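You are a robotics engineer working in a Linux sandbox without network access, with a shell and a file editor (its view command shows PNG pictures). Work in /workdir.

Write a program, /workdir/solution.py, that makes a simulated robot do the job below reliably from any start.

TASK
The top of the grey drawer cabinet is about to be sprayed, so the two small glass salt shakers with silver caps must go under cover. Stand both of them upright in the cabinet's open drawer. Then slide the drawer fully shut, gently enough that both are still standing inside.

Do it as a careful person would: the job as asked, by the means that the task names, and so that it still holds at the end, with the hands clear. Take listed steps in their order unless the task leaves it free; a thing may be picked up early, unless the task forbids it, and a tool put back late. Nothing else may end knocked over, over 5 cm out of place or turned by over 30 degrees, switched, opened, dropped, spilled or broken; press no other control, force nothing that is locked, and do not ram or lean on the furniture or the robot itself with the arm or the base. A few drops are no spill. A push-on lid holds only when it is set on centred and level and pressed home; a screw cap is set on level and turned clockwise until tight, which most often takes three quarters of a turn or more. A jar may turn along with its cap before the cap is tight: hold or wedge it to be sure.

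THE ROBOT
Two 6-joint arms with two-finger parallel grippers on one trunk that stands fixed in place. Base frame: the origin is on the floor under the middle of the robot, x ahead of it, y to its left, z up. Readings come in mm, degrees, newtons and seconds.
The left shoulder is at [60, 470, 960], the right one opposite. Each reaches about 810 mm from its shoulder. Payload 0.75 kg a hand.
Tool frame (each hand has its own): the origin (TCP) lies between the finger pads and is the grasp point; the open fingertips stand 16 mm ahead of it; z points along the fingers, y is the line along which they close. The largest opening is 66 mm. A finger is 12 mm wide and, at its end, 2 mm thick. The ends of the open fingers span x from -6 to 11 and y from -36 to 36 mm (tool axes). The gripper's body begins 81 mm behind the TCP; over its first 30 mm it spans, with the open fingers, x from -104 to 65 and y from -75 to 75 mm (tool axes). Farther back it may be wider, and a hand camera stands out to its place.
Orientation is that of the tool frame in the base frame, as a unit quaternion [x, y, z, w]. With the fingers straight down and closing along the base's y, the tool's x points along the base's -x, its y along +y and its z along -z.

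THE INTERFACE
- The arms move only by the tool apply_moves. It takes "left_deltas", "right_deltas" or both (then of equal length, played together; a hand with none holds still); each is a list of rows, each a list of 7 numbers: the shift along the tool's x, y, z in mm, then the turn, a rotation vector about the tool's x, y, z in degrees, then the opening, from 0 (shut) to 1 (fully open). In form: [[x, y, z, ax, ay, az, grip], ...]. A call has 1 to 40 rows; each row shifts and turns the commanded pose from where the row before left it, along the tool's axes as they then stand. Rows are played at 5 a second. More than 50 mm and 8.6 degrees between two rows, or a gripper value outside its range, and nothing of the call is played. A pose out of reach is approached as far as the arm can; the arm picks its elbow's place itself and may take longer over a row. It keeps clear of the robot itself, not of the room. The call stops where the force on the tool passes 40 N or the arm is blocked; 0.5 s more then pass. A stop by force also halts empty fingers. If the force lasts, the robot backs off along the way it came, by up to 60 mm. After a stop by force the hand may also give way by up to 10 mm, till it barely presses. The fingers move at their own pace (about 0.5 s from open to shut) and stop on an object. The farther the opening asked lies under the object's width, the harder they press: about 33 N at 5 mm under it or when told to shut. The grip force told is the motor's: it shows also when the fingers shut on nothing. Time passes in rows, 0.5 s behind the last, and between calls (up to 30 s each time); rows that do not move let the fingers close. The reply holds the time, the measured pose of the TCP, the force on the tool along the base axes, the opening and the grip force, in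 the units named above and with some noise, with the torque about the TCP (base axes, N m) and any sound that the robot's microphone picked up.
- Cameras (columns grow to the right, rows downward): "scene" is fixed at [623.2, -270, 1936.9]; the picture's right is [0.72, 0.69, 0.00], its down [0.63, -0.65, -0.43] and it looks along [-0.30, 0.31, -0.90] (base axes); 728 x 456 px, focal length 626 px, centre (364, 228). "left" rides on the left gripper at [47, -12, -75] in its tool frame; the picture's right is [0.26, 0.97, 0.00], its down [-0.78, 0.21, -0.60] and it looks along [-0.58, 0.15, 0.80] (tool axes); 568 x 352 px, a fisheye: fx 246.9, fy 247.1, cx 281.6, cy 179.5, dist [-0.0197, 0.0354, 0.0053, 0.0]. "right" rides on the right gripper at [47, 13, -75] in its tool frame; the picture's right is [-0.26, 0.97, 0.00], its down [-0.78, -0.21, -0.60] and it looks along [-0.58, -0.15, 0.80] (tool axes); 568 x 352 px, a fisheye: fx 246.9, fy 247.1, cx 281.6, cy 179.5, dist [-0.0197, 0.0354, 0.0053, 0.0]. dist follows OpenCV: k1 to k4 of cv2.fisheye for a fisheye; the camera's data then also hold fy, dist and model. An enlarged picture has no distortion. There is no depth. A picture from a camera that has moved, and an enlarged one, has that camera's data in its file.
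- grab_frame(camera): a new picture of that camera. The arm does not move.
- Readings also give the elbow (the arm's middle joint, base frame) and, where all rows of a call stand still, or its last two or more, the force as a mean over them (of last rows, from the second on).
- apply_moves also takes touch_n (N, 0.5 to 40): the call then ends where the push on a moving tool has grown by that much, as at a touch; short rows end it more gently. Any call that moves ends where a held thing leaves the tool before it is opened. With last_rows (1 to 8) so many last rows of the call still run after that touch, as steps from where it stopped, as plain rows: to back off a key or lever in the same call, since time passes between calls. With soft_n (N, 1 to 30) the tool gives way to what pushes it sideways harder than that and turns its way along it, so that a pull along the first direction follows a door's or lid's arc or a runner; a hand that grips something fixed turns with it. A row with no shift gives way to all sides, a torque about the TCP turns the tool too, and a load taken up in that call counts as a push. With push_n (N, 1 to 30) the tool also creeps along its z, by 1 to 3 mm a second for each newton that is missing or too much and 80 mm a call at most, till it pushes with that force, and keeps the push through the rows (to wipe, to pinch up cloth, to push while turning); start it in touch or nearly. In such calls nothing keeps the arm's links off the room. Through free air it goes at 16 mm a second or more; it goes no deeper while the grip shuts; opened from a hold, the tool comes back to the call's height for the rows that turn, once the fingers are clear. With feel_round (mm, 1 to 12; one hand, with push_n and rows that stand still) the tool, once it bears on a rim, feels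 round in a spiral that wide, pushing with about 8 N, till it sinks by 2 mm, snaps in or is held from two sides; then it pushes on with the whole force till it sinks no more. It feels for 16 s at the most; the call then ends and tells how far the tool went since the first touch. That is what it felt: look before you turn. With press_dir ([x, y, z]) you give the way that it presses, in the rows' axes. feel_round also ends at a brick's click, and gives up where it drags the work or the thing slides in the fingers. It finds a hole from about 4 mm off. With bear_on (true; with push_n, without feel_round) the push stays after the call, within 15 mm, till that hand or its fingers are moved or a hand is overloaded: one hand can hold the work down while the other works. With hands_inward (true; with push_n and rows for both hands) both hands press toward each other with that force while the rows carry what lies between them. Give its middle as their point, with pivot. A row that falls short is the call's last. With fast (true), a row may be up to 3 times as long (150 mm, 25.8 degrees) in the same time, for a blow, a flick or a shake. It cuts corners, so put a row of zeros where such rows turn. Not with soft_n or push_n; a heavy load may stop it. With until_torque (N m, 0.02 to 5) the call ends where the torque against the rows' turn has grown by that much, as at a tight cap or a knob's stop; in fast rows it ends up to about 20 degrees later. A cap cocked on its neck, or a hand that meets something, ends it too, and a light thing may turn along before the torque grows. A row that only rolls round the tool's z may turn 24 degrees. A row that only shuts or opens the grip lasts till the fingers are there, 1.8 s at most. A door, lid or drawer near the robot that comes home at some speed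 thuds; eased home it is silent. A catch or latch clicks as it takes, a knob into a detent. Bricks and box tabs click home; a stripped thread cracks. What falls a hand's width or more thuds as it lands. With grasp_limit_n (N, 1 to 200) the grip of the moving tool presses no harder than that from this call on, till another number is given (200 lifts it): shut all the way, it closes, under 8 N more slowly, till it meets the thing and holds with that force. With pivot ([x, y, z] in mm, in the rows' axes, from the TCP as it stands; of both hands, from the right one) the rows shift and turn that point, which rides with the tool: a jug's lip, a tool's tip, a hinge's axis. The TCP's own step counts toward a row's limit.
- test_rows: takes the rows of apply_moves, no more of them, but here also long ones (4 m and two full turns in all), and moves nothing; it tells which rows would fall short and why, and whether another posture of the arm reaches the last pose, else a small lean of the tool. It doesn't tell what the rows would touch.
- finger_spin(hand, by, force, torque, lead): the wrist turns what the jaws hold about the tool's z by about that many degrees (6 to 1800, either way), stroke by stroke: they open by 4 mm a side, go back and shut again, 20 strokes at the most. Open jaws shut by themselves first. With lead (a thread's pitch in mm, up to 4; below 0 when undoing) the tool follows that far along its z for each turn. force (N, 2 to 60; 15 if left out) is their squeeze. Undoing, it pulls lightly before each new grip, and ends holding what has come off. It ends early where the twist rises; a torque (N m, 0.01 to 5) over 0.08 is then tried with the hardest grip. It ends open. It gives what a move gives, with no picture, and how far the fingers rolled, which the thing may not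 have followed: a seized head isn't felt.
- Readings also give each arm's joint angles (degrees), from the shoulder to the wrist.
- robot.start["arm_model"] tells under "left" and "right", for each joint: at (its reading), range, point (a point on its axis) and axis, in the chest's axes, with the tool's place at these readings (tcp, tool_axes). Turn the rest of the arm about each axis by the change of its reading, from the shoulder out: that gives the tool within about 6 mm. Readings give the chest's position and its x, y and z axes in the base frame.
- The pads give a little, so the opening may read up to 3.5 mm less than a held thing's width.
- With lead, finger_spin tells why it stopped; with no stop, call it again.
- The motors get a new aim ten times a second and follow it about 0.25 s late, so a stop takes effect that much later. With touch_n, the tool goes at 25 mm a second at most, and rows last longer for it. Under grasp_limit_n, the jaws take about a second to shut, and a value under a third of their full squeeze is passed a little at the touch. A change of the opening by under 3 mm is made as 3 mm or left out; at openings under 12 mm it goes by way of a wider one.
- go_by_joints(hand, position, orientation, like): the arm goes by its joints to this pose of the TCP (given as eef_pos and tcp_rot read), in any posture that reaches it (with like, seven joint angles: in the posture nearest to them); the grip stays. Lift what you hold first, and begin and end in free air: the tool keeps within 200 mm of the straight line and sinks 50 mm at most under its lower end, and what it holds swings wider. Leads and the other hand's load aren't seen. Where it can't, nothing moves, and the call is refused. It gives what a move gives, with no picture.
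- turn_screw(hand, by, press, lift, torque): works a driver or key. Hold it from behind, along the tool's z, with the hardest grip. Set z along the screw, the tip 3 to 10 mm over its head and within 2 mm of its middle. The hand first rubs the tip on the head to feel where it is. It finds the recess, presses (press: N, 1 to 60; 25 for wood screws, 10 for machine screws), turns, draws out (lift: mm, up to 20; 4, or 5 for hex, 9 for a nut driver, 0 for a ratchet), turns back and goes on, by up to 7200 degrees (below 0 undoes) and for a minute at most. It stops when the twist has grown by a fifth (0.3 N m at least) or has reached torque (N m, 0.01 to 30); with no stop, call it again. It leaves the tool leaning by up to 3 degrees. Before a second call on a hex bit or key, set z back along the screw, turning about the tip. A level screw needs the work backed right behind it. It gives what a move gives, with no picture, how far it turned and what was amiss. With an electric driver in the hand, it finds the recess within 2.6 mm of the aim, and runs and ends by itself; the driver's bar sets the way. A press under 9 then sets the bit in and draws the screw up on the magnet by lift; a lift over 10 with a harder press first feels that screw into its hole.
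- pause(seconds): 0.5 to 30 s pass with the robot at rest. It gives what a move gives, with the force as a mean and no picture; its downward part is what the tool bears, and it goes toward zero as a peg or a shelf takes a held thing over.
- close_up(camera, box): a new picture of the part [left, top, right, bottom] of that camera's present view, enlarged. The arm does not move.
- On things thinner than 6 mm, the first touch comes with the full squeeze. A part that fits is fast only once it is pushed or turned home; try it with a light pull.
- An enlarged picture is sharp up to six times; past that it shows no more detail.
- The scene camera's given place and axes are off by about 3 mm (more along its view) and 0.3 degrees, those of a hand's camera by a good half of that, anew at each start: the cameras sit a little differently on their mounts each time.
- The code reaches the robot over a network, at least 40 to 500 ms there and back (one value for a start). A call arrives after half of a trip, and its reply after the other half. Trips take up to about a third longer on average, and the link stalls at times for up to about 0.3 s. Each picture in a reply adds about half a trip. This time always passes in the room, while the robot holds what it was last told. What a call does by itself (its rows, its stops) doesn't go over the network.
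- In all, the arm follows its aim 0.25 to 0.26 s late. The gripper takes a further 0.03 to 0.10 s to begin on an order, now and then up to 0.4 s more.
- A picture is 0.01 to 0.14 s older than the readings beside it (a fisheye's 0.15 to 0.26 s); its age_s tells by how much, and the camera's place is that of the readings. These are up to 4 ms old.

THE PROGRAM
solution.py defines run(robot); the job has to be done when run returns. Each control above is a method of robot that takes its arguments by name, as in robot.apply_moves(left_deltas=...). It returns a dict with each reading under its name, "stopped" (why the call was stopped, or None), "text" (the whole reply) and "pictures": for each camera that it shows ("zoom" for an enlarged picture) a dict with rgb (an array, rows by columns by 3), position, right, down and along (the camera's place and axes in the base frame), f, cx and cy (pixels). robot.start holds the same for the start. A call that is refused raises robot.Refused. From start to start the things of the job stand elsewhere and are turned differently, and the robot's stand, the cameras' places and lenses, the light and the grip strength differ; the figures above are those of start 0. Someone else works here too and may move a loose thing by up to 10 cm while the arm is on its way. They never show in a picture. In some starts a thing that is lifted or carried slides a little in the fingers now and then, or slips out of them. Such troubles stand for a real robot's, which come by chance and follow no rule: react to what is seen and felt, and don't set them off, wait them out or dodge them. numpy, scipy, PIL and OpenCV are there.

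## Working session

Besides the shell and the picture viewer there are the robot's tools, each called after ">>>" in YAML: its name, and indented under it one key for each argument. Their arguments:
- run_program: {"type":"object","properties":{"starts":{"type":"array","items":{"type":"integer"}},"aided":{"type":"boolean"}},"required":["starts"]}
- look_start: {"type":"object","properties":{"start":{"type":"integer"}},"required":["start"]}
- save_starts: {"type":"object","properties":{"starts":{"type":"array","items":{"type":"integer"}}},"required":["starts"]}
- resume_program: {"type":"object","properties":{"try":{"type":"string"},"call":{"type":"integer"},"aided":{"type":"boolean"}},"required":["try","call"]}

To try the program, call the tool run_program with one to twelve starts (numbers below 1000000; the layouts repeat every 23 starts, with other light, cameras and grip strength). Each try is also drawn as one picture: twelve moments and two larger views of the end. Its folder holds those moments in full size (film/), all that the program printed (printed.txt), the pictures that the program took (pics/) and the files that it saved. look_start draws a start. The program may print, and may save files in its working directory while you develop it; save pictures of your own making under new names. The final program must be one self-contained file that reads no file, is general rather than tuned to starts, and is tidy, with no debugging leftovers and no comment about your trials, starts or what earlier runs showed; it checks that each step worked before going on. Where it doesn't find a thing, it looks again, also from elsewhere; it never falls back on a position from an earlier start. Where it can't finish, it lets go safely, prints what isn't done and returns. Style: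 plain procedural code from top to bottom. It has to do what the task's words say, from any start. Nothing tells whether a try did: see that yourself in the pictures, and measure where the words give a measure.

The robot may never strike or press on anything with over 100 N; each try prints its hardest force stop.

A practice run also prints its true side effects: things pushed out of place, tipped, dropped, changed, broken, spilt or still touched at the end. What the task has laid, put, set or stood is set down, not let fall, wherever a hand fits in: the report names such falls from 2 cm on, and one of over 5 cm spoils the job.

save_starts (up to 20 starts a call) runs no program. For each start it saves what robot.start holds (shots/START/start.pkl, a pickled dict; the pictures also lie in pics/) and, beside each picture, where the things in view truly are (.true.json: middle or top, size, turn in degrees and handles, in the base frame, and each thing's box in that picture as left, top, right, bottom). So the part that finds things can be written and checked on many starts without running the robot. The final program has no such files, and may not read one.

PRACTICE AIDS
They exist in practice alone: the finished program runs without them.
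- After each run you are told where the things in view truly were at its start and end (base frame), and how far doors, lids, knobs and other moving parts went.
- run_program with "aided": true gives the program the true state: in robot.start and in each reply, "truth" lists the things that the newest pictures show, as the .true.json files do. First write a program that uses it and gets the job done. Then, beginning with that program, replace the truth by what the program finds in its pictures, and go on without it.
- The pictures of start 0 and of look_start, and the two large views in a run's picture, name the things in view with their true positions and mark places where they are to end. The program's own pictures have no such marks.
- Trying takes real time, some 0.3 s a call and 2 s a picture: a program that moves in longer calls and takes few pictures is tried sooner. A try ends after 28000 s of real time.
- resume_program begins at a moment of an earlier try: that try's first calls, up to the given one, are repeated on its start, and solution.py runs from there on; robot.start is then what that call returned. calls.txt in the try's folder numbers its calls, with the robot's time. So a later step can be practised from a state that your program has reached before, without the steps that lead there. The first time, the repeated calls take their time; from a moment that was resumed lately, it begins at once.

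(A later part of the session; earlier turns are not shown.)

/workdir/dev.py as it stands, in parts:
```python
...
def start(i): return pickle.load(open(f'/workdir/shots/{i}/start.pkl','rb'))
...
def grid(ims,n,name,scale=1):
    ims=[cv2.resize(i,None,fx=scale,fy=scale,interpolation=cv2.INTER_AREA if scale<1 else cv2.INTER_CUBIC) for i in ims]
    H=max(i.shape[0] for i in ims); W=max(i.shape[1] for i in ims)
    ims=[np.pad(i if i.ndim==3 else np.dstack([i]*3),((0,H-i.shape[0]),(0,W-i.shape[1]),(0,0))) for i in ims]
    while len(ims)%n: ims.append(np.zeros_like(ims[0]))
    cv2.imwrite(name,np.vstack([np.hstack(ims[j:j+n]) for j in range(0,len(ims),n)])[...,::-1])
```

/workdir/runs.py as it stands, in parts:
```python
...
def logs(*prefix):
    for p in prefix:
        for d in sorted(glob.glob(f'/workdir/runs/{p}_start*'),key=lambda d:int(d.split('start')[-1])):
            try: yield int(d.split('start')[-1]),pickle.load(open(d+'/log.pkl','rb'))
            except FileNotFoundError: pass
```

```bash
cd /workdir; cat aided.py; echo ------; cat harness.py; echo ------; cat dev.py; echo ------; cat runs.py; echo -----; cat cabfit.py
```

```text
def run(robot):
    arms = {h: new_arm(robot, h) for h in ("left", "right")}
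    for h, arm in arms.items():
        swing(robot, arm, tucked(h, arm["q"][0]), tucked(h, 0))
    r = robot.grab_frame(camera="scene")
    T = r['truth']
    dr = [t for t in T if t['name'] == 'tart tins drawer'][0]
    cab = dict(origin=np.array([*dr['handles'][0][:2], 0.]), yaw=bearing(-np.array(dr['axis'])))
    stored = []
    def feet(T): return [np.array([*t['centre'][:2], 900.]) for t in T if t['name'] == 'salt shaker' and t['centre'][2] > 900]
    for k in range(2):
        standing = feet(robot.grab_frame(camera="scene")['truth'])
        if not standing: break
        pl = plan(cab, standing, stored)
        print({k: np.round(v, 1) if k != 'hand' else v for k, v in pl.items()})
        h = pl['hand']; arm = arms[h]
        axes = tool_axes(pl['heading'], pl['tilt'])
        grasp = pl['foot'] + GRIP_HEIGHT * UP
        look = grasp - 80 * axes[:, 2]
        q = joints_for(h, look, axes)
        set_grip(robot, arm, 66)
        swing(robot, arm, tucked(h, q[0]), q)
        for back in (80, 40):
            settle(robot, arm, grasp - back * axes[:, 2], axes, within=3)
            r = robot.grab_frame(camera=h)
            robot.close_up(camera=h, box=[170, 40, 400, 270])
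            f = min(feet(r['truth']), key=lambda f: np.linalg.norm(f - grasp))
            grasp = f + GRIP_HEIGHT * UP
        settle(robot, arm, grasp, axes, step=8)
        robot.grab_frame(camera=h)
        set_grip(robot, arm, 0)
        print('width', arm['width'])
        r = robot.grab_frame(camera=h)
        print([t for t in r['truth'] if t['name'] == 'salt shaker'])
        z0 = arm['p'][2]
        move(robot, arm, arm['p'] + 45 * UP - 15 * turn_z(pl['heading'])[:, 0], axes, step=10)
        r = robot.grab_frame(camera=h)
        print('lifted', arm['width'], arm['p'], [(t['centre'], t['tilt']) for t in r['truth'] if t['name'] == 'salt shaker'])
        axes2 = tool_axes(pl['goal_heading'], pl['tilt'])
        down = pl['goal'] + (z0 - TOP_Z) * UP
        move(robot, arm, down + 181 * UP, axes2, step=16)
        robot.grab_frame(camera=h)
        settle(robot, arm, down + 110 * UP, axes2, within=3, step=12)
        r = robot.grab_frame(camera=h)
        print('above', arm['width'], arm['p'], [(t['centre'], t['tilt']) for t in r['truth'] if t['name'] == 'salt shaker'])
        move(robot, arm, down + 15 * UP, axes2, step=10)
        for dz in (9, 3, -3, -9):
            lag = arm['lag'].copy()
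            move(robot, arm, down + dz * UP, axes2, step=3)
            arm['lag'] = lag
            r = robot.grab_frame(camera=h)
            print('down', dz, (arm['p'] - down).round(1), arm['force'], arm['width'], [(t['centre'], t['tilt']) for t in r['truth'] if t['name'] == 'salt shaker' and t['centre'][2] < 900])
        set_grip(robot, arm, 46)
        robot.grab_frame(camera=h)
        move(robot, arm, down + 40 * UP, axes2, step=8)
        robot.grab_frame(camera=h)
        move(robot, arm, down + 200 * UP, axes2, step=20)
        robot.grab_frame(camera=h)
        swing(robot, arm, tucked(h, arm['q'][0]), tucked(h, 0))
        stored.append(pl['goal'])
    r = robot.grab_frame(camera="scene")
    frame = turn_z(cab['yaw'])
    opts = []
    for h in arms:
        for tilt in (30, 35, 40, 45):
            for off in (0, -15, 15):
                axes = tool_axes(cab['yaw'] + off, tilt)
                opts.append((min(min(ease(h, cab['origin'] + frame @ [a, 0, z], axes) for a, z in ((0, 862), (240, 862), (0, 940))), 40) - 0.2 * abs(off) - 0.2 * abs(tilt - 35), h, tilt, off))
    s, h, tilt, off = max(opts); print(s, h, tilt, off)
    arm = arms[h]; axes = tool_axes(cab['yaw'] + off, tilt)
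    def tip(a, z): return cab['origin'] + frame @ [a, 0, z] - 16 * axes[:, 2]
    set_grip(robot, arm, 20)
    q = joints_for(h, tip(5, 960), axes)
    swing(robot, arm, tucked(h, q[0]), q)
    robot.grab_frame(camera=h)
    settle(robot, arm, tip(10, 850), axes, within=3, step=12)
    robot.grab_frame(camera=h)
    for a, step in ((40, 4), (120, 8), (200, 8), (220, 3), (230, 2), (236, 2), (242, 2), (248, 2)):
        lag = arm['lag'].copy()
        r = move(robot, arm, tip(a, 850), axes, step=step)
        arm['lag'] = lag
        snd = [l for l in r['text'].split('\n') if 'sound' in l]
        r = robot.grab_frame(camera=h)
        print('push', a, (frame.T @ (arm['p'] + 16 * axes[:, 2] - cab['origin'])).round(1), (frame.T @ arm['force']).round(1), [t['now'] for t in r['truth'] if t['name'] == 'tart tins drawer'], snd)
    move(robot, arm, tip(170, 860), axes, step=10)
    move(robot, arm, tip(130, 960), axes)
    robot.grab_frame(camera=h)
    swing(robot, arm, tucked(h, arm['q'][0]), tucked(h, 0))
    robot.grab_frame(camera="scene")
------


# ---- development harness (not part of the final program) ----
import pickle as _pk, time as _tm
_run = run
class _Rec:
    def __init__(s, robot):
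        s._r = robot; s.start = robot.start; s.Refused = robot.Refused; s.log = [('start', {}, robot.start, '')]; s.tag = ''
    def __getattr__(s, name):
        f = getattr(s._r, name)
        def g(**kw):
            import inspect
            r = f(**kw)
            s.log.append((name, kw, r, '/'.join(x.function for x in inspect.stack()[1:7][::-1])))
            if r.get('stopped'): print('   [stop]', len(s.log)-1, name, r['stopped'])
            return r
        return g
def run(robot):
    rec = _Rec(robot)
    try:
        _run(rec)
    finally:
        _pk.dump(rec.log, open('log.pkl', 'wb'))
        print('cpu', round(_tm.process_time(), 1))
------
import numpy as np, pickle, json, cv2
def truth(i):
    d=json.load(open(f'/workdir/shots/{i}/pics/000_scene.true.json'))['things']
    return tr(d)
def tr(d):
    dr=[t for t in d if t['name']=='tart tins drawer'][0]
    a=-np.array(dr['axis']); a/=np.linalg.norm(a); b=np.array([-a[1],a[0],0]); h=np.array(dr['handles'][0]); h[2]=0
    h=h-a*(200-dr['now'])
    return h,np.array([a,b,[0,0,1.]]).T,[np.array(t['centre']) for t in d if t['name']=='salt shaker']
def start(i): return pickle.load(open(f'/workdir/shots/{i}/start.pkl','rb'))
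def proj(c,P):
    Q=(np.asarray(P,float)-c['position'])@np.array([c['right'],c['down'],c['along']]).T
    if c.get('model')=='fisheye':
        r=np.hypot(Q[...,0],Q[...,1])+1e-9; t=np.arctan2(r,Q[...,2]); k=c['dist']
        s=t*(1+k[0]*t**2+k[1]*t**4+k[2]*t**6+k[3]*t**8)/r
    else: s=1/Q[...,2]
    return np.stack([c['cx']+c['f']*s*Q[...,0],c['cy']+c.get('fy',c['f'])*s*Q[...,1]],-1)
def ray(c,uv):
    d=np.array([(uv[0]-c['cx'])/c['f'],(uv[1]-c['cy'])/c.get('fy',c['f']),1.])
    d=d@np.array([c['right'],c['down'],c['along']]); return d/np.linalg.norm(d)
def grid(ims,n,name,scale=1):
    ims=[cv2.resize(i,None,fx=scale,fy=scale,interpolation=cv2.INTER_AREA if scale<1 else cv2.INTER_CUBIC) for i in ims]
    H=max(i.shape[0] for i in ims); W=max(i.shape[1] for i in ims)
    ims=[np.pad(i if i.ndim==3 else np.dstack([i]*3),((0,H-i.shape[0]),(0,W-i.shape[1]),(0,0))) for i in ims]
    while len(ims)%n: ims.append(np.zeros_like(ims[0]))
    cv2.imwrite(name,np.vstack([np.hstack(ims[j:j+n]) for j in range(0,len(ims),n)])[...,::-1])
------
import glob,pickle,re
def logs(*prefix):
    for p in prefix:
        for d in sorted(glob.glob(f'/workdir/runs/{p}_start*'),key=lambda d:int(d.split('start')[-1])):
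            try: yield int(d.split('start')[-1]),pickle.load(open(d+'/log.pkl','rb'))
            except FileNotFoundError: pass
-----
from dev import *; from motion import *
def sample(im,uv):
    uv=uv.astype('f')
    return cv2.remap(im,uv[...,0],uv[...,1],cv2.INTER_LINEAR,borderValue=np.nan)
def channels(c):
    rgb=np.log(c['rgb'].astype('f')+12)
    return rgb.mean(2),(rgb[...,2]-rgb[...,0])*3
DIM=dict(ph=104.3,pz=864,pf=35.5,pr=49.5,rb=92.7,rz=850,rf=53,hz=820,ha=0,tb=342,ta=233)
def features(D=DIM,out=200):
    F=[]
    s=200-out
    def add(p0,p1,d,kind,step=8,wt=1):
        n=int(np.linalg.norm(np.subtract(p1,p0))/step)+1
        for p in np.linspace(p0,p1,n): F.append([*p,*d,kind,wt])
    ph,pz,pf,pr,rb,rz,rf,hz,ha,tb,ta=[D[k] for k in 'ph pz pf pr rb rz rf hz ha tb ta'.split()]
    add((ta,-330,900),(ta,330,900),(1,0,0),0,14)
    add((pf,-96,pz),(pf,96,pz),(1,0,0),2,10)
    add((pr,-96,pz),(pr,96,pz),(-1,0,0),2,10,.5)
    for k in (-1,1):
        add((38,k*ph,pz),(47,k*ph,pz),(0,-k,0),2,3)
        add((65,k*rb,rz),(215,k*rb,rz),(0,1,0),1)
        add((245,k*tb,900),(445,k*tb,900),(0,-k,0),0,25)
        add((200+ha,k*219-52,hz),(200+ha,k*219+52,hz),(1,0,0),1,13,.5)
        add((14,k*67,hz),(26,k*67,hz),(0,1,0),1,4,.5)
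    add((ha,-52,hz),(ha,52,hz),(1,0,0),1,13,.5)
    return np.array(F)
def finger_mask(c,p,axes,opening):
    m=np.zeros(c['rgb'].shape[:2],'u1')
    for side in (-1,1):
        P=[]
        for z in range(18,-66,-4):
            t=min(1,(18-z)/64); P+=[[x,side*(opening/2+y),z] for x in (-5-25*t,9+21*t) for y in (-1,3+21*t)]
        cv2.fillConvexPoly(m,cv2.convexHull(proj(c,np.array(P)@axes.T+p).astype('i')),1)
    if c.get('model')=='fisheye':
        y,x=np.indices(m.shape); m|=np.hypot(x-c['cx'],y-c['cy'])>275
    return m>0
def score(c,ch,P,Dr,kind,wt,w,sig):
    # P: (h,n,3)
    uv=proj(c,P); n=proj(c,P[0]+Dr)-uv[0]; t=proj(c,P[0]+np.cross(Dr,UP))-uv[0]
    t/=np.linalg.norm(t,axis=1,keepdims=True); n-=t*(n*t).sum(1,keepdims=True); n/=np.linalg.norm(n,axis=1,keepdims=True)+1e-9
    S=np.zeros(uv.shape[:2],'f')
    for k in range(3):
        m=kind==k; im=ch[k==2]
        a,b=sample(im,uv[:,m]+w*n[m]),sample(im,uv[:,m]-w*n[m])
        if k==1: a,b=sample(im,uv[:,m]),np.maximum(a,b)
        d=np.nan_to_num(a-b); d=np.maximum(d,-.05); S[:,m]=d/(np.abs(d)+(.15 if k==1 else .4))
    return S@wt/wt.sum()
def fit_hand(c,p,axes,opening,o,R,F,seed=0,x0=None):
    rng=np.random.default_rng(seed)
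    ch0=channels(c); m=finger_mask(c,p,axes,opening)
    P=F[:,:3]@R.T+o; Dr=F[:,3:6]@R.T; piv=p-100*axes[:,2]
    mean=np.zeros(6) if x0 is None else x0; sd0=np.array([2.5]*3+[5]*3); cov=np.diag(sd0**2)
    for it,(sig,N) in enumerate([(4,3000),(3,2000),(2.5,1500),(2,1000),(1.5,800),(1.2,600),(1,500),(1,500),(.8,400),(.8,400),(.8,400),(.8,400)]):
        if x0 is not None and it<4: cov=np.diag((sd0*.15)**2); continue
        ch=[np.where(m,np.nan,cv2.GaussianBlur(a,(0,0),sig)) for a in ch0]
        X=rng.multivariate_normal(mean,cov,N); X[0]=mean
        Q=Rotation.from_rotvec(X[:,:3],degrees=True).as_matrix()
        Ph=(P-piv-X[:,None,3:])@Q+piv
        s=score(c,ch,Ph,Dr,F[:,6],F[:,7],1+1.3*sig,sig)-.002*((X/sd0)**2).sum(1)
        E=X[np.argsort(-s)[:max(N//40,20)]]; mean=E.mean(0); cov=np.cov(E.T)*1.5+np.diag((sd0*.01)**2)
    Q=Rotation.from_rotvec(mean[:3],degrees=True).as_matrix()
    return mean,s.max(),(P-piv-mean[3:])@Q+piv,Q@(p-piv)+piv+mean[3:],Q@axes
```

```bash
cd /workdir; cat collect.py; echo -----; cat t4.py; echo; cat t1.py; cat shots/0/*.true.json | head -150; ls shots/0 shots/0/pics
```

```text
def proj(c,P):
    Q=(np.asarray(P,float)-c['position'])@np.array([c['right'],c['down'],c['along']]).T
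    if c.get('model')=='fisheye':
        r=np.hypot(Q[...,0],Q[...,1])+1e-9; t=np.arctan2(r,Q[...,2]); k=c['dist']
        s=t*(1+k[0]*t**2+k[1]*t**4+k[2]*t**6+k[3]*t**8)/r
    else: s=1/Q[...,2]
    return np.stack([c['cx']+c['f']*s*Q[...,0],c['cy']+c.get('fy',c['f'])*s*Q[...,1]],-1)
def zoom(robot,name,c,P,note):
    uv=proj(c,P); H,W=c['rgb'].shape[:2]
    lo=np.clip(uv.min(0),0,[W-8,H-8]); hi=np.clip(uv.max(0),lo+8,[W,H])
    robot.close_up(camera=name,box=[int(v) for v in (*lo,*hi)]); note_(robot,note)
def note_(robot,note): robot.log[-1]=robot.log[-1][:3]+(note,)
def run(robot):
    arms = {h: new_arm(robot, h) for h in ("left", "right")}
    for h, arm in arms.items():
        swing(robot, arm, tucked(h, arm["q"][0]), tucked(h, 0))
    r = robot.grab_frame(camera="scene"); note_(robot,'scene'); c=r['pictures']['scene']
    T = r['truth']
    dr = [t for t in T if t['name'] == 'tart tins drawer'][0]
    cab = dict(origin=np.array([*dr['handles'][0][:2], 0.]), yaw=bearing(-np.array(dr['axis'])))
    F=turn_z(cab['yaw']); W=lambda P: np.asarray(P,float)@F.T+cab['origin']
    def feet(T): return [np.array([*t['centre'][:2], 900.]) for t in T if t['name'] == 'salt shaker' and t['centre'][2] > 900]
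    zoom(robot,'scene',c,W(block((0,260),(-120,120),(770,900),500)),'drawer')
    for b in (-230,0,230):
        zoom(robot,'scene',c,W(block((233,555),(b-120,b+120),(900,973),500)),'tile')
    for f in feet(T): zoom(robot,'scene',c,f+block((-35,35),(-35,35),(0,80),500),'shaker')
    h='left' if cab['origin'][1]>0 else 'right'; arm=arms[h]
    rng=np.random.default_rng(int(abs(c['position'][0])*10))
    first=True
    for off,tilt,d,z in ((0,0,100,1060),(0,15,160,1030),(30,15,140,1030),(-30,15,140,1030),(0,30,200,1000),(40,30,170,990),(-40,30,170,990),(-80,20,130,1000),(80,20,130,1000),(30,30,0,1000),(-30,30,0,1000),(0,0,100,1060)):
        p=W([170,0,z])-d*turn_z(cab['yaw']+off)[:,0]; axes=tool_axes(cab['yaw']+off,tilt)
        if ease(h,p,axes)<3: continue
        if first: swing(robot,arm,tucked(h,joints_for(h,p,axes)[0]),joints_for(h,p,axes)); first=False
        else: move(robot,arm,p,axes,step=24)
        robot.grab_frame(camera=h); note_(robot,'view')
    swing(robot, arm, tucked(h, arm["q"][0]))
    for k in range(2):
        S=feet(robot.grab_frame(camera=h)['truth'])
        f=S[k]
        opts=[(min(pick_options(hh,f,[S[1-k]],t)[0],12)-0.05*t+(hh==h),hh,t) for hh in arms for t in range(20,46,5)]
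        s,hh,t=max(opts); hd=pick_options(hh,f,[S[1-k]],t)[1]; axes=tool_axes(hd,t); a=arms[hh]
        if hh!=h: swing(robot,arm,tucked(h,0))
        g=f+GRIP_HEIGHT*UP
        q=joints_for(hh,g-100*axes[:,2],axes); swing(robot,a,tucked(hh,q[0]),q)
        for back in (100,50):
            move(robot,a,g-back*axes[:,2],axes)
            r=robot.grab_frame(camera=hh); note_(robot,'look%d'%back)
            f=min(feet(r['truth']),key=lambda x:np.linalg.norm(x-f)); g=f+GRIP_HEIGHT*UP
            zoom(robot,hh,r['pictures'][hh],f+block((-45,45),(-45,45),(0,90),500),'lookzoom%d'%back)
        move(robot,a,g-100*axes[:,2],axes)
        swing(robot,a,tucked(hh,a['q'][0]))
        if hh!=h: swing(robot,a,tucked(hh,0))
-----
from cabfit import *; from runs import *
import time
np.set_printoptions(suppress=True,linewidth=170,precision=1)
ims=[];res=[]
for i,L in logs('009'):
    o,R,S=truth(i)
    V=[l for l in L if l[3]=='view']
    for k,v in enumerate(V):
        h=v[1]['camera']; c=v[2]['pictures'][h]
        ax=np.array([c['right'],c['down'],c['along']]).T
        prev=[l[2] for l in L[:[id(x) for x in L].index(id(v))] if h+'_eef_pos' in l[2]][-1]
        p=np.array(prev[h+'_eef_pos']); axes=Rotation.from_quat(prev[h+'_tcp_rot']).as_matrix()
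        t=time.time()
        x,s,P,pt,at=fit_hand(c,p,axes,66,o,R,features())
        q=joints_for(h,p,axes)
        print(i,k,'%.2f'%s,'rot(tool)',axes.T@x[:3],'tcp(tool)',axes.T@(pt-p),'tcp',pt-p,'dq',joints_for(h,pt,at)-q, q[3:].round())
        res.append((i,k,h,p,axes,pt,at,s,x))
        im=c['rgb'].copy()
        for uv in proj(c,P): cv2.circle(im,tuple(uv.round().astype(int)),1,(255,0,0),-1)
        cv2.putText(im,f'{i}/{k} {s:.2f}',(5,20),0,.7,(255,255,0),2); ims.append(im)
print(time.time()-t)
pickle.dump((res,ims),open('v/fits.pkl','wb'))
grid(ims[::7][:9],3,'v/a.png',.9)

from dev import *; from motion import *
import time
for i in range(23):
    o,R,S=truth(i); cab=dict(origin=o,yaw=bearing(R[:,0])); st=[np.array([s[0],s[1],900.]) for s in S]; stored=[]
    t=time.time(); out=''
    for k in range(2):
        pl=plan(cab,st,stored); st.pop(pl['i']); stored.append(pl['goal'])
        out+=' | %s t%d s1 %.0f s2 %.0f hd %.0f goal %s %.0f'%(pl['hand'][0],pl['tilt'],pl['s1'],pl['s2'],pl['heading'],(R.T@(pl['goal']-o))[:2].round(),pl['goal_heading']-cab['yaw'])
    print(i,out,round(time.time()-t,1))
shots/0:
pics
start.pkl

shots/0/pics:
000_left.json
000_left.png
000_left.true.json
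000_right.json
000_right.png
000_right.true.json
000_scene.json
000_scene.png
000_scene.true.jsoncat: 'shots/0/*.true.json': No such file or directory
```

```bash
cd /workdir; cat shots/0/pics/000_scene.true.json | python3 -c "
import json,sys
d=json.load(sys.stdin)
for t in d['things']: print(t)
"; cat > t5.py <<'E'
from dev import *
ims=[start(i)['pictures']['scene']['rgb'] for i in range(0,12)]
grid(ims,3,'v/a.png',0.85)
E
python3 t5.py
```

```text
{'name': 'salt shaker', 'centre': [526.0, -72.0, 936.0], 'size': [40.0, 40.0, 73.0], 'yaw': 65.0, 'tilt': 0, 'foot_top_z': [900.0, 973.0], 'box': [391, 363, 415, 393]}
{'name': 'tart tins drawer inside', 'top': [433.0, 100.0, 764.0], 'size': [176.0, 265.0], 'yaw': -90.0}
{'name': 'salt shaker', 'centre': [545.0, 44.0, 936.0], 'size': [40.0, 40.0, 73.0], 'yaw': -139.0, 'tilt': 0, 'foot_top_z': [900.0, 973.0], 'box': [445, 319, 472, 351]}
{'name': 'tart tins drawer', 'centre': [378.0, 100.0, 796.0], 'handles': [[240.0, 100.0, 820.0]], 'moves': 'slides', 'axis': [-1.0, 0.0, 0.0], 'now': 200.0, 'shut_open': [0.0, 228.0], 'box': [325, 192, 472, 339]}
```

View /workdir/v/a.png

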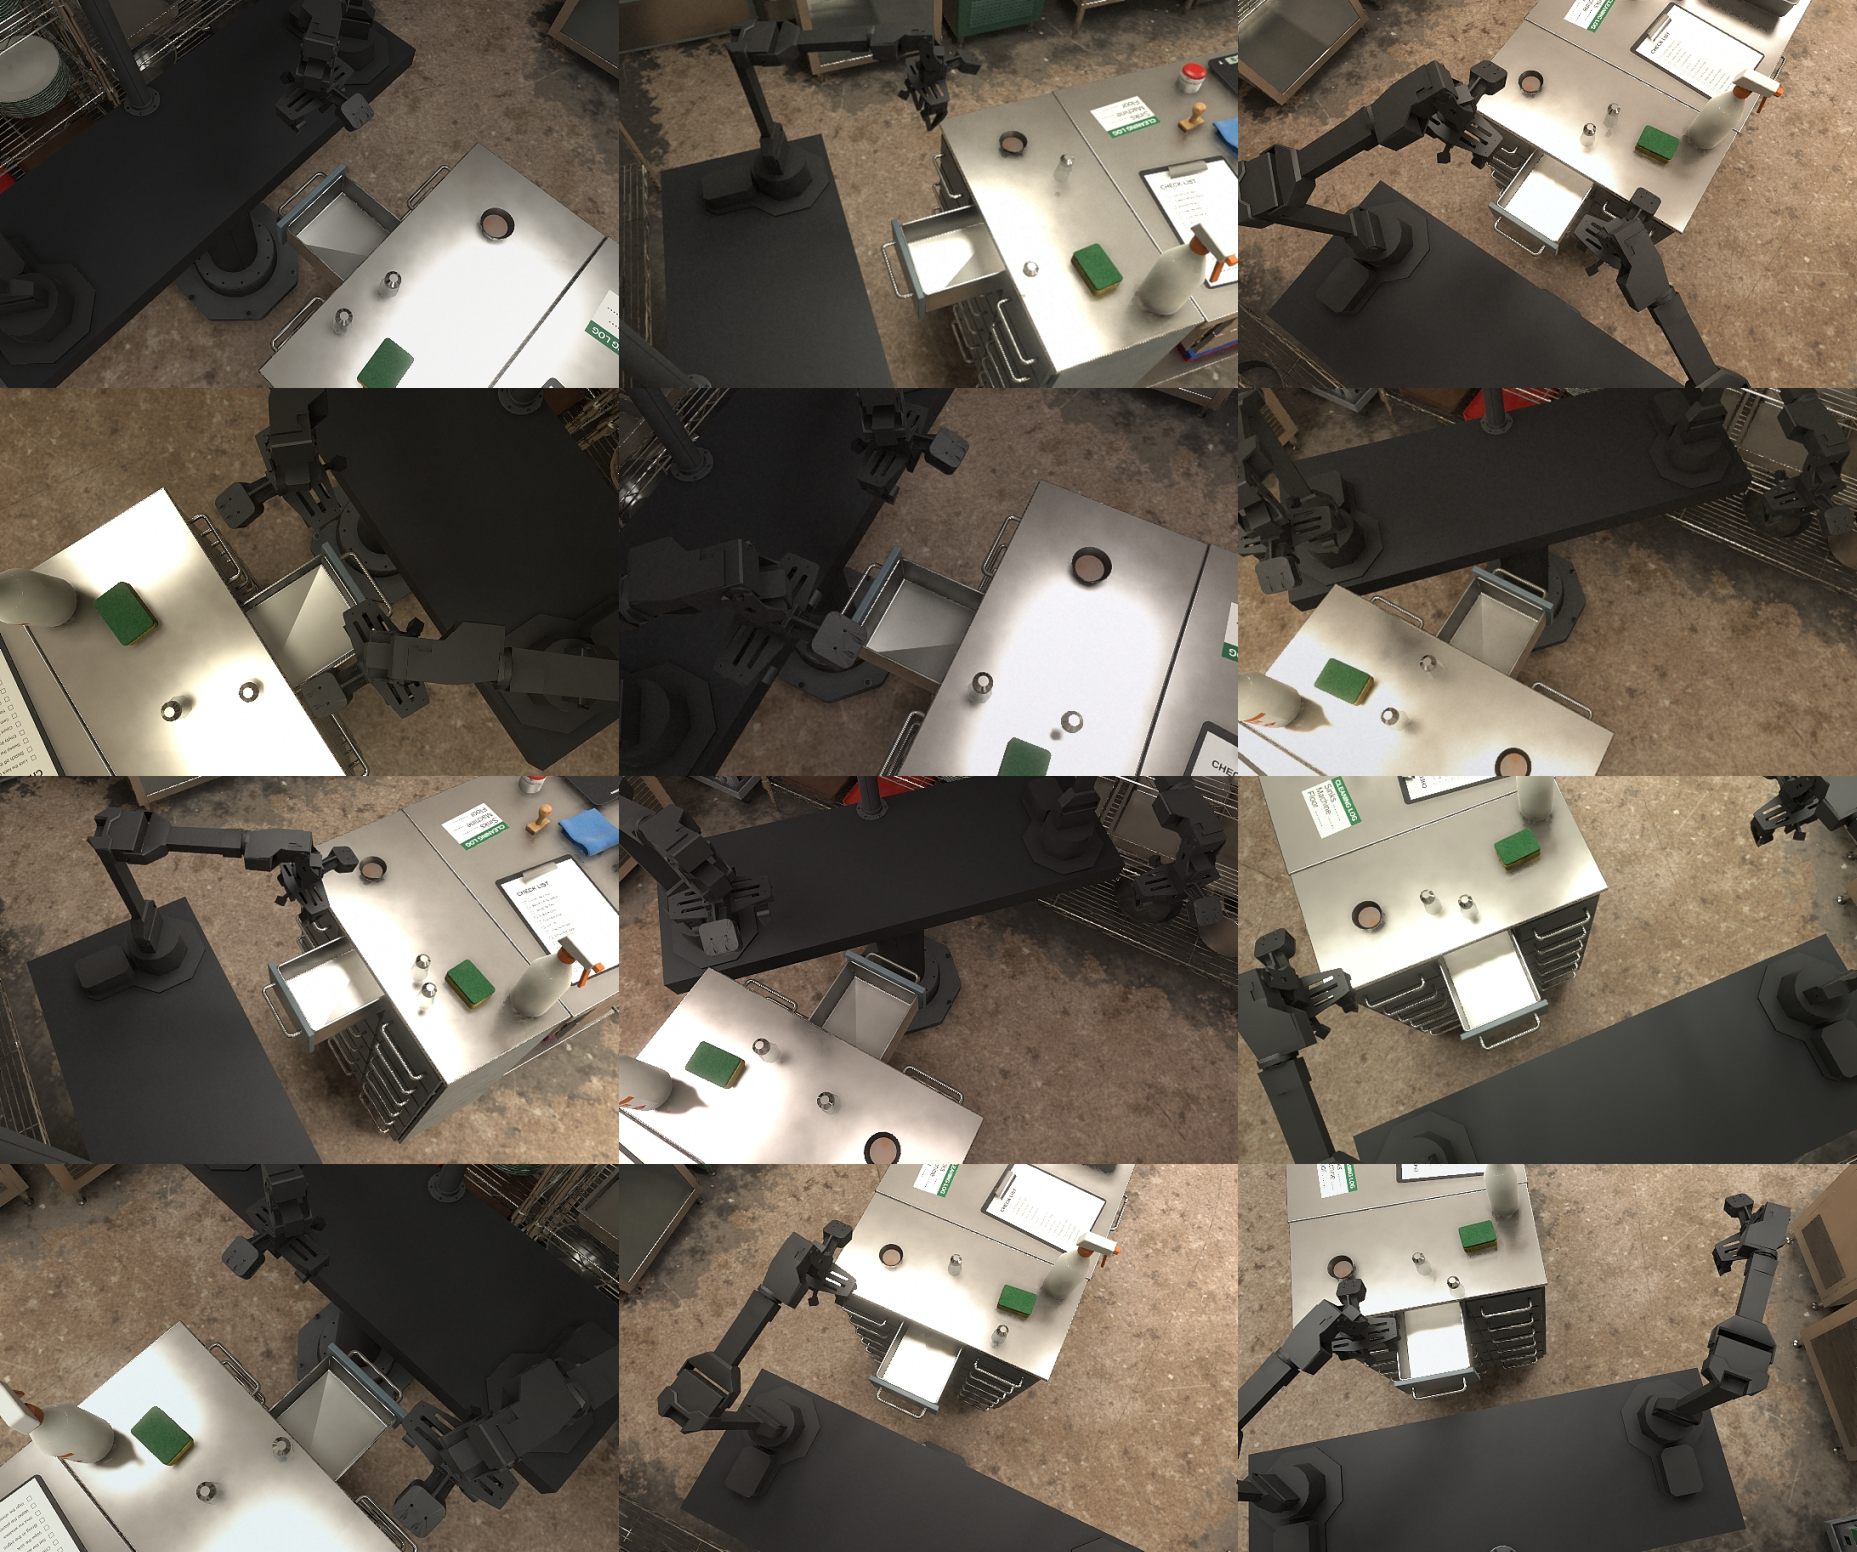

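```bash
cd /workdir; cat > t5.py <<'E'
from dev import *; from runs import *
ims=[]
for i,L in logs('009'):
    for l in L:
        if l[3]=='shaker':
            c=l[2]['pictures']['zoom']; ims.append(cv2.resize(c['rgb'],(300,300),interpolation=cv2.INTER_AREA)); print(i,c['rgb'].shape,c['f'],l[1])
for i,L in logs('009'):
    for l in L:
        if l[3] in('lookzoom100',):
            c=l[2]['pictures']['zoom']; ims.append(cv2.resize(c['rgb'],(300,300),interpolation=cv2.INTER_AREA)); print(i,c['rgb'].shape,c['f'],l[1])
for i,L in logs('009'):
    for l in L:
        if l[3] in('lookzoom50',):
            c=l[2]['pictures']['zoom']; ims.append(cv2.resize(c['rgb'],(300,300),interpolation=cv2.INTER_AREA))
grid(ims,6,'v/a.png',1)
E
python3 t5.py
```

```text
0 (456, 728, 3) 3860.1 {'camera': 'scene', 'box': [374, 339, 440, 413]}
0 (456, 728, 3) 3913.0 {'camera': 'scene', 'box': [430, 296, 498, 369]}
1 (456, 728, 3) 4200.7 {'camera': 'scene', 'box': [454, 286, 516, 354]}
1 (456, 728, 3) 4682.8 {'camera': 'scene', 'box': [499, 163, 555, 224]}
4 (456, 728, 3) 3360.6 {'camera': 'scene', 'box': [391, 307, 467, 392]}
4 (456, 728, 3) 3360.6 {'camera': 'scene', 'box': [489, 352, 574, 437]}
5 (456, 728, 3) 4052.5 {'camera': 'scene', 'box': [147, 356, 212, 419]}
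5 (456, 728, 3) 4052.5 {'camera': 'scene', 'box': [194, 294, 254, 357]}
6 (456, 728, 3) 4328.0 {'camera': 'scene', 'box': [471, 220, 533, 286]}
6 (456, 728, 3) 4394.6 {'camera': 'scene', 'box': [465, 187, 525, 252]}
15 (456, 728, 3) 3871.2 {'camera': 'scene', 'box': [257, 315, 318, 377]}
15 (456, 728, 3) 3871.2 {'camera': 'scene', 'box': [175, 353, 244, 415]}
0 (568, 568, 3) 571.8 {'camera': 'right', 'box': [203, 0, 391, 173]}
0 (568, 568, 3) 622.5 {'camera': 'left', 'box': [195, 0, 370, 161]}
1 (568, 568, 3) 590.8 {'camera': 'left', 'box': [179, 0, 362, 160]}
1 (568, 568, 3) 652.5 {'camera': 'left', 'box': [184, 0, 351, 149]}
4 (568, 568, 3) 615.7 {'camera': 'right', 'box': [208, 0, 384, 167]}
4 (568, 568, 3) 642.5 {'camera': 'right', 'box': [214, 0, 383, 153]}
5 (568, 568, 3) 626.3 {'camera': 'right', 'box': [195, 0, 369, 168]}
5 (568, 568, 3) 638.5 {'camera': 'right', 'box': [189, 3, 361, 171]}
6 (568, 568, 3) 554.3 {'camera': 'right', 'box': [275, 0, 447, 144]}
6 (568, 568, 3) 621.1 {'camera': 'left', 'box': [184, 0, 359, 167]}
15 (568, 568, 3) 619.8 {'camera': 'right', 'box': [212, 0, 382, 171]}
15 (568, 568, 3) 635.2 {'camera': 'right', 'box': [209, 0, 377, 167]}
```

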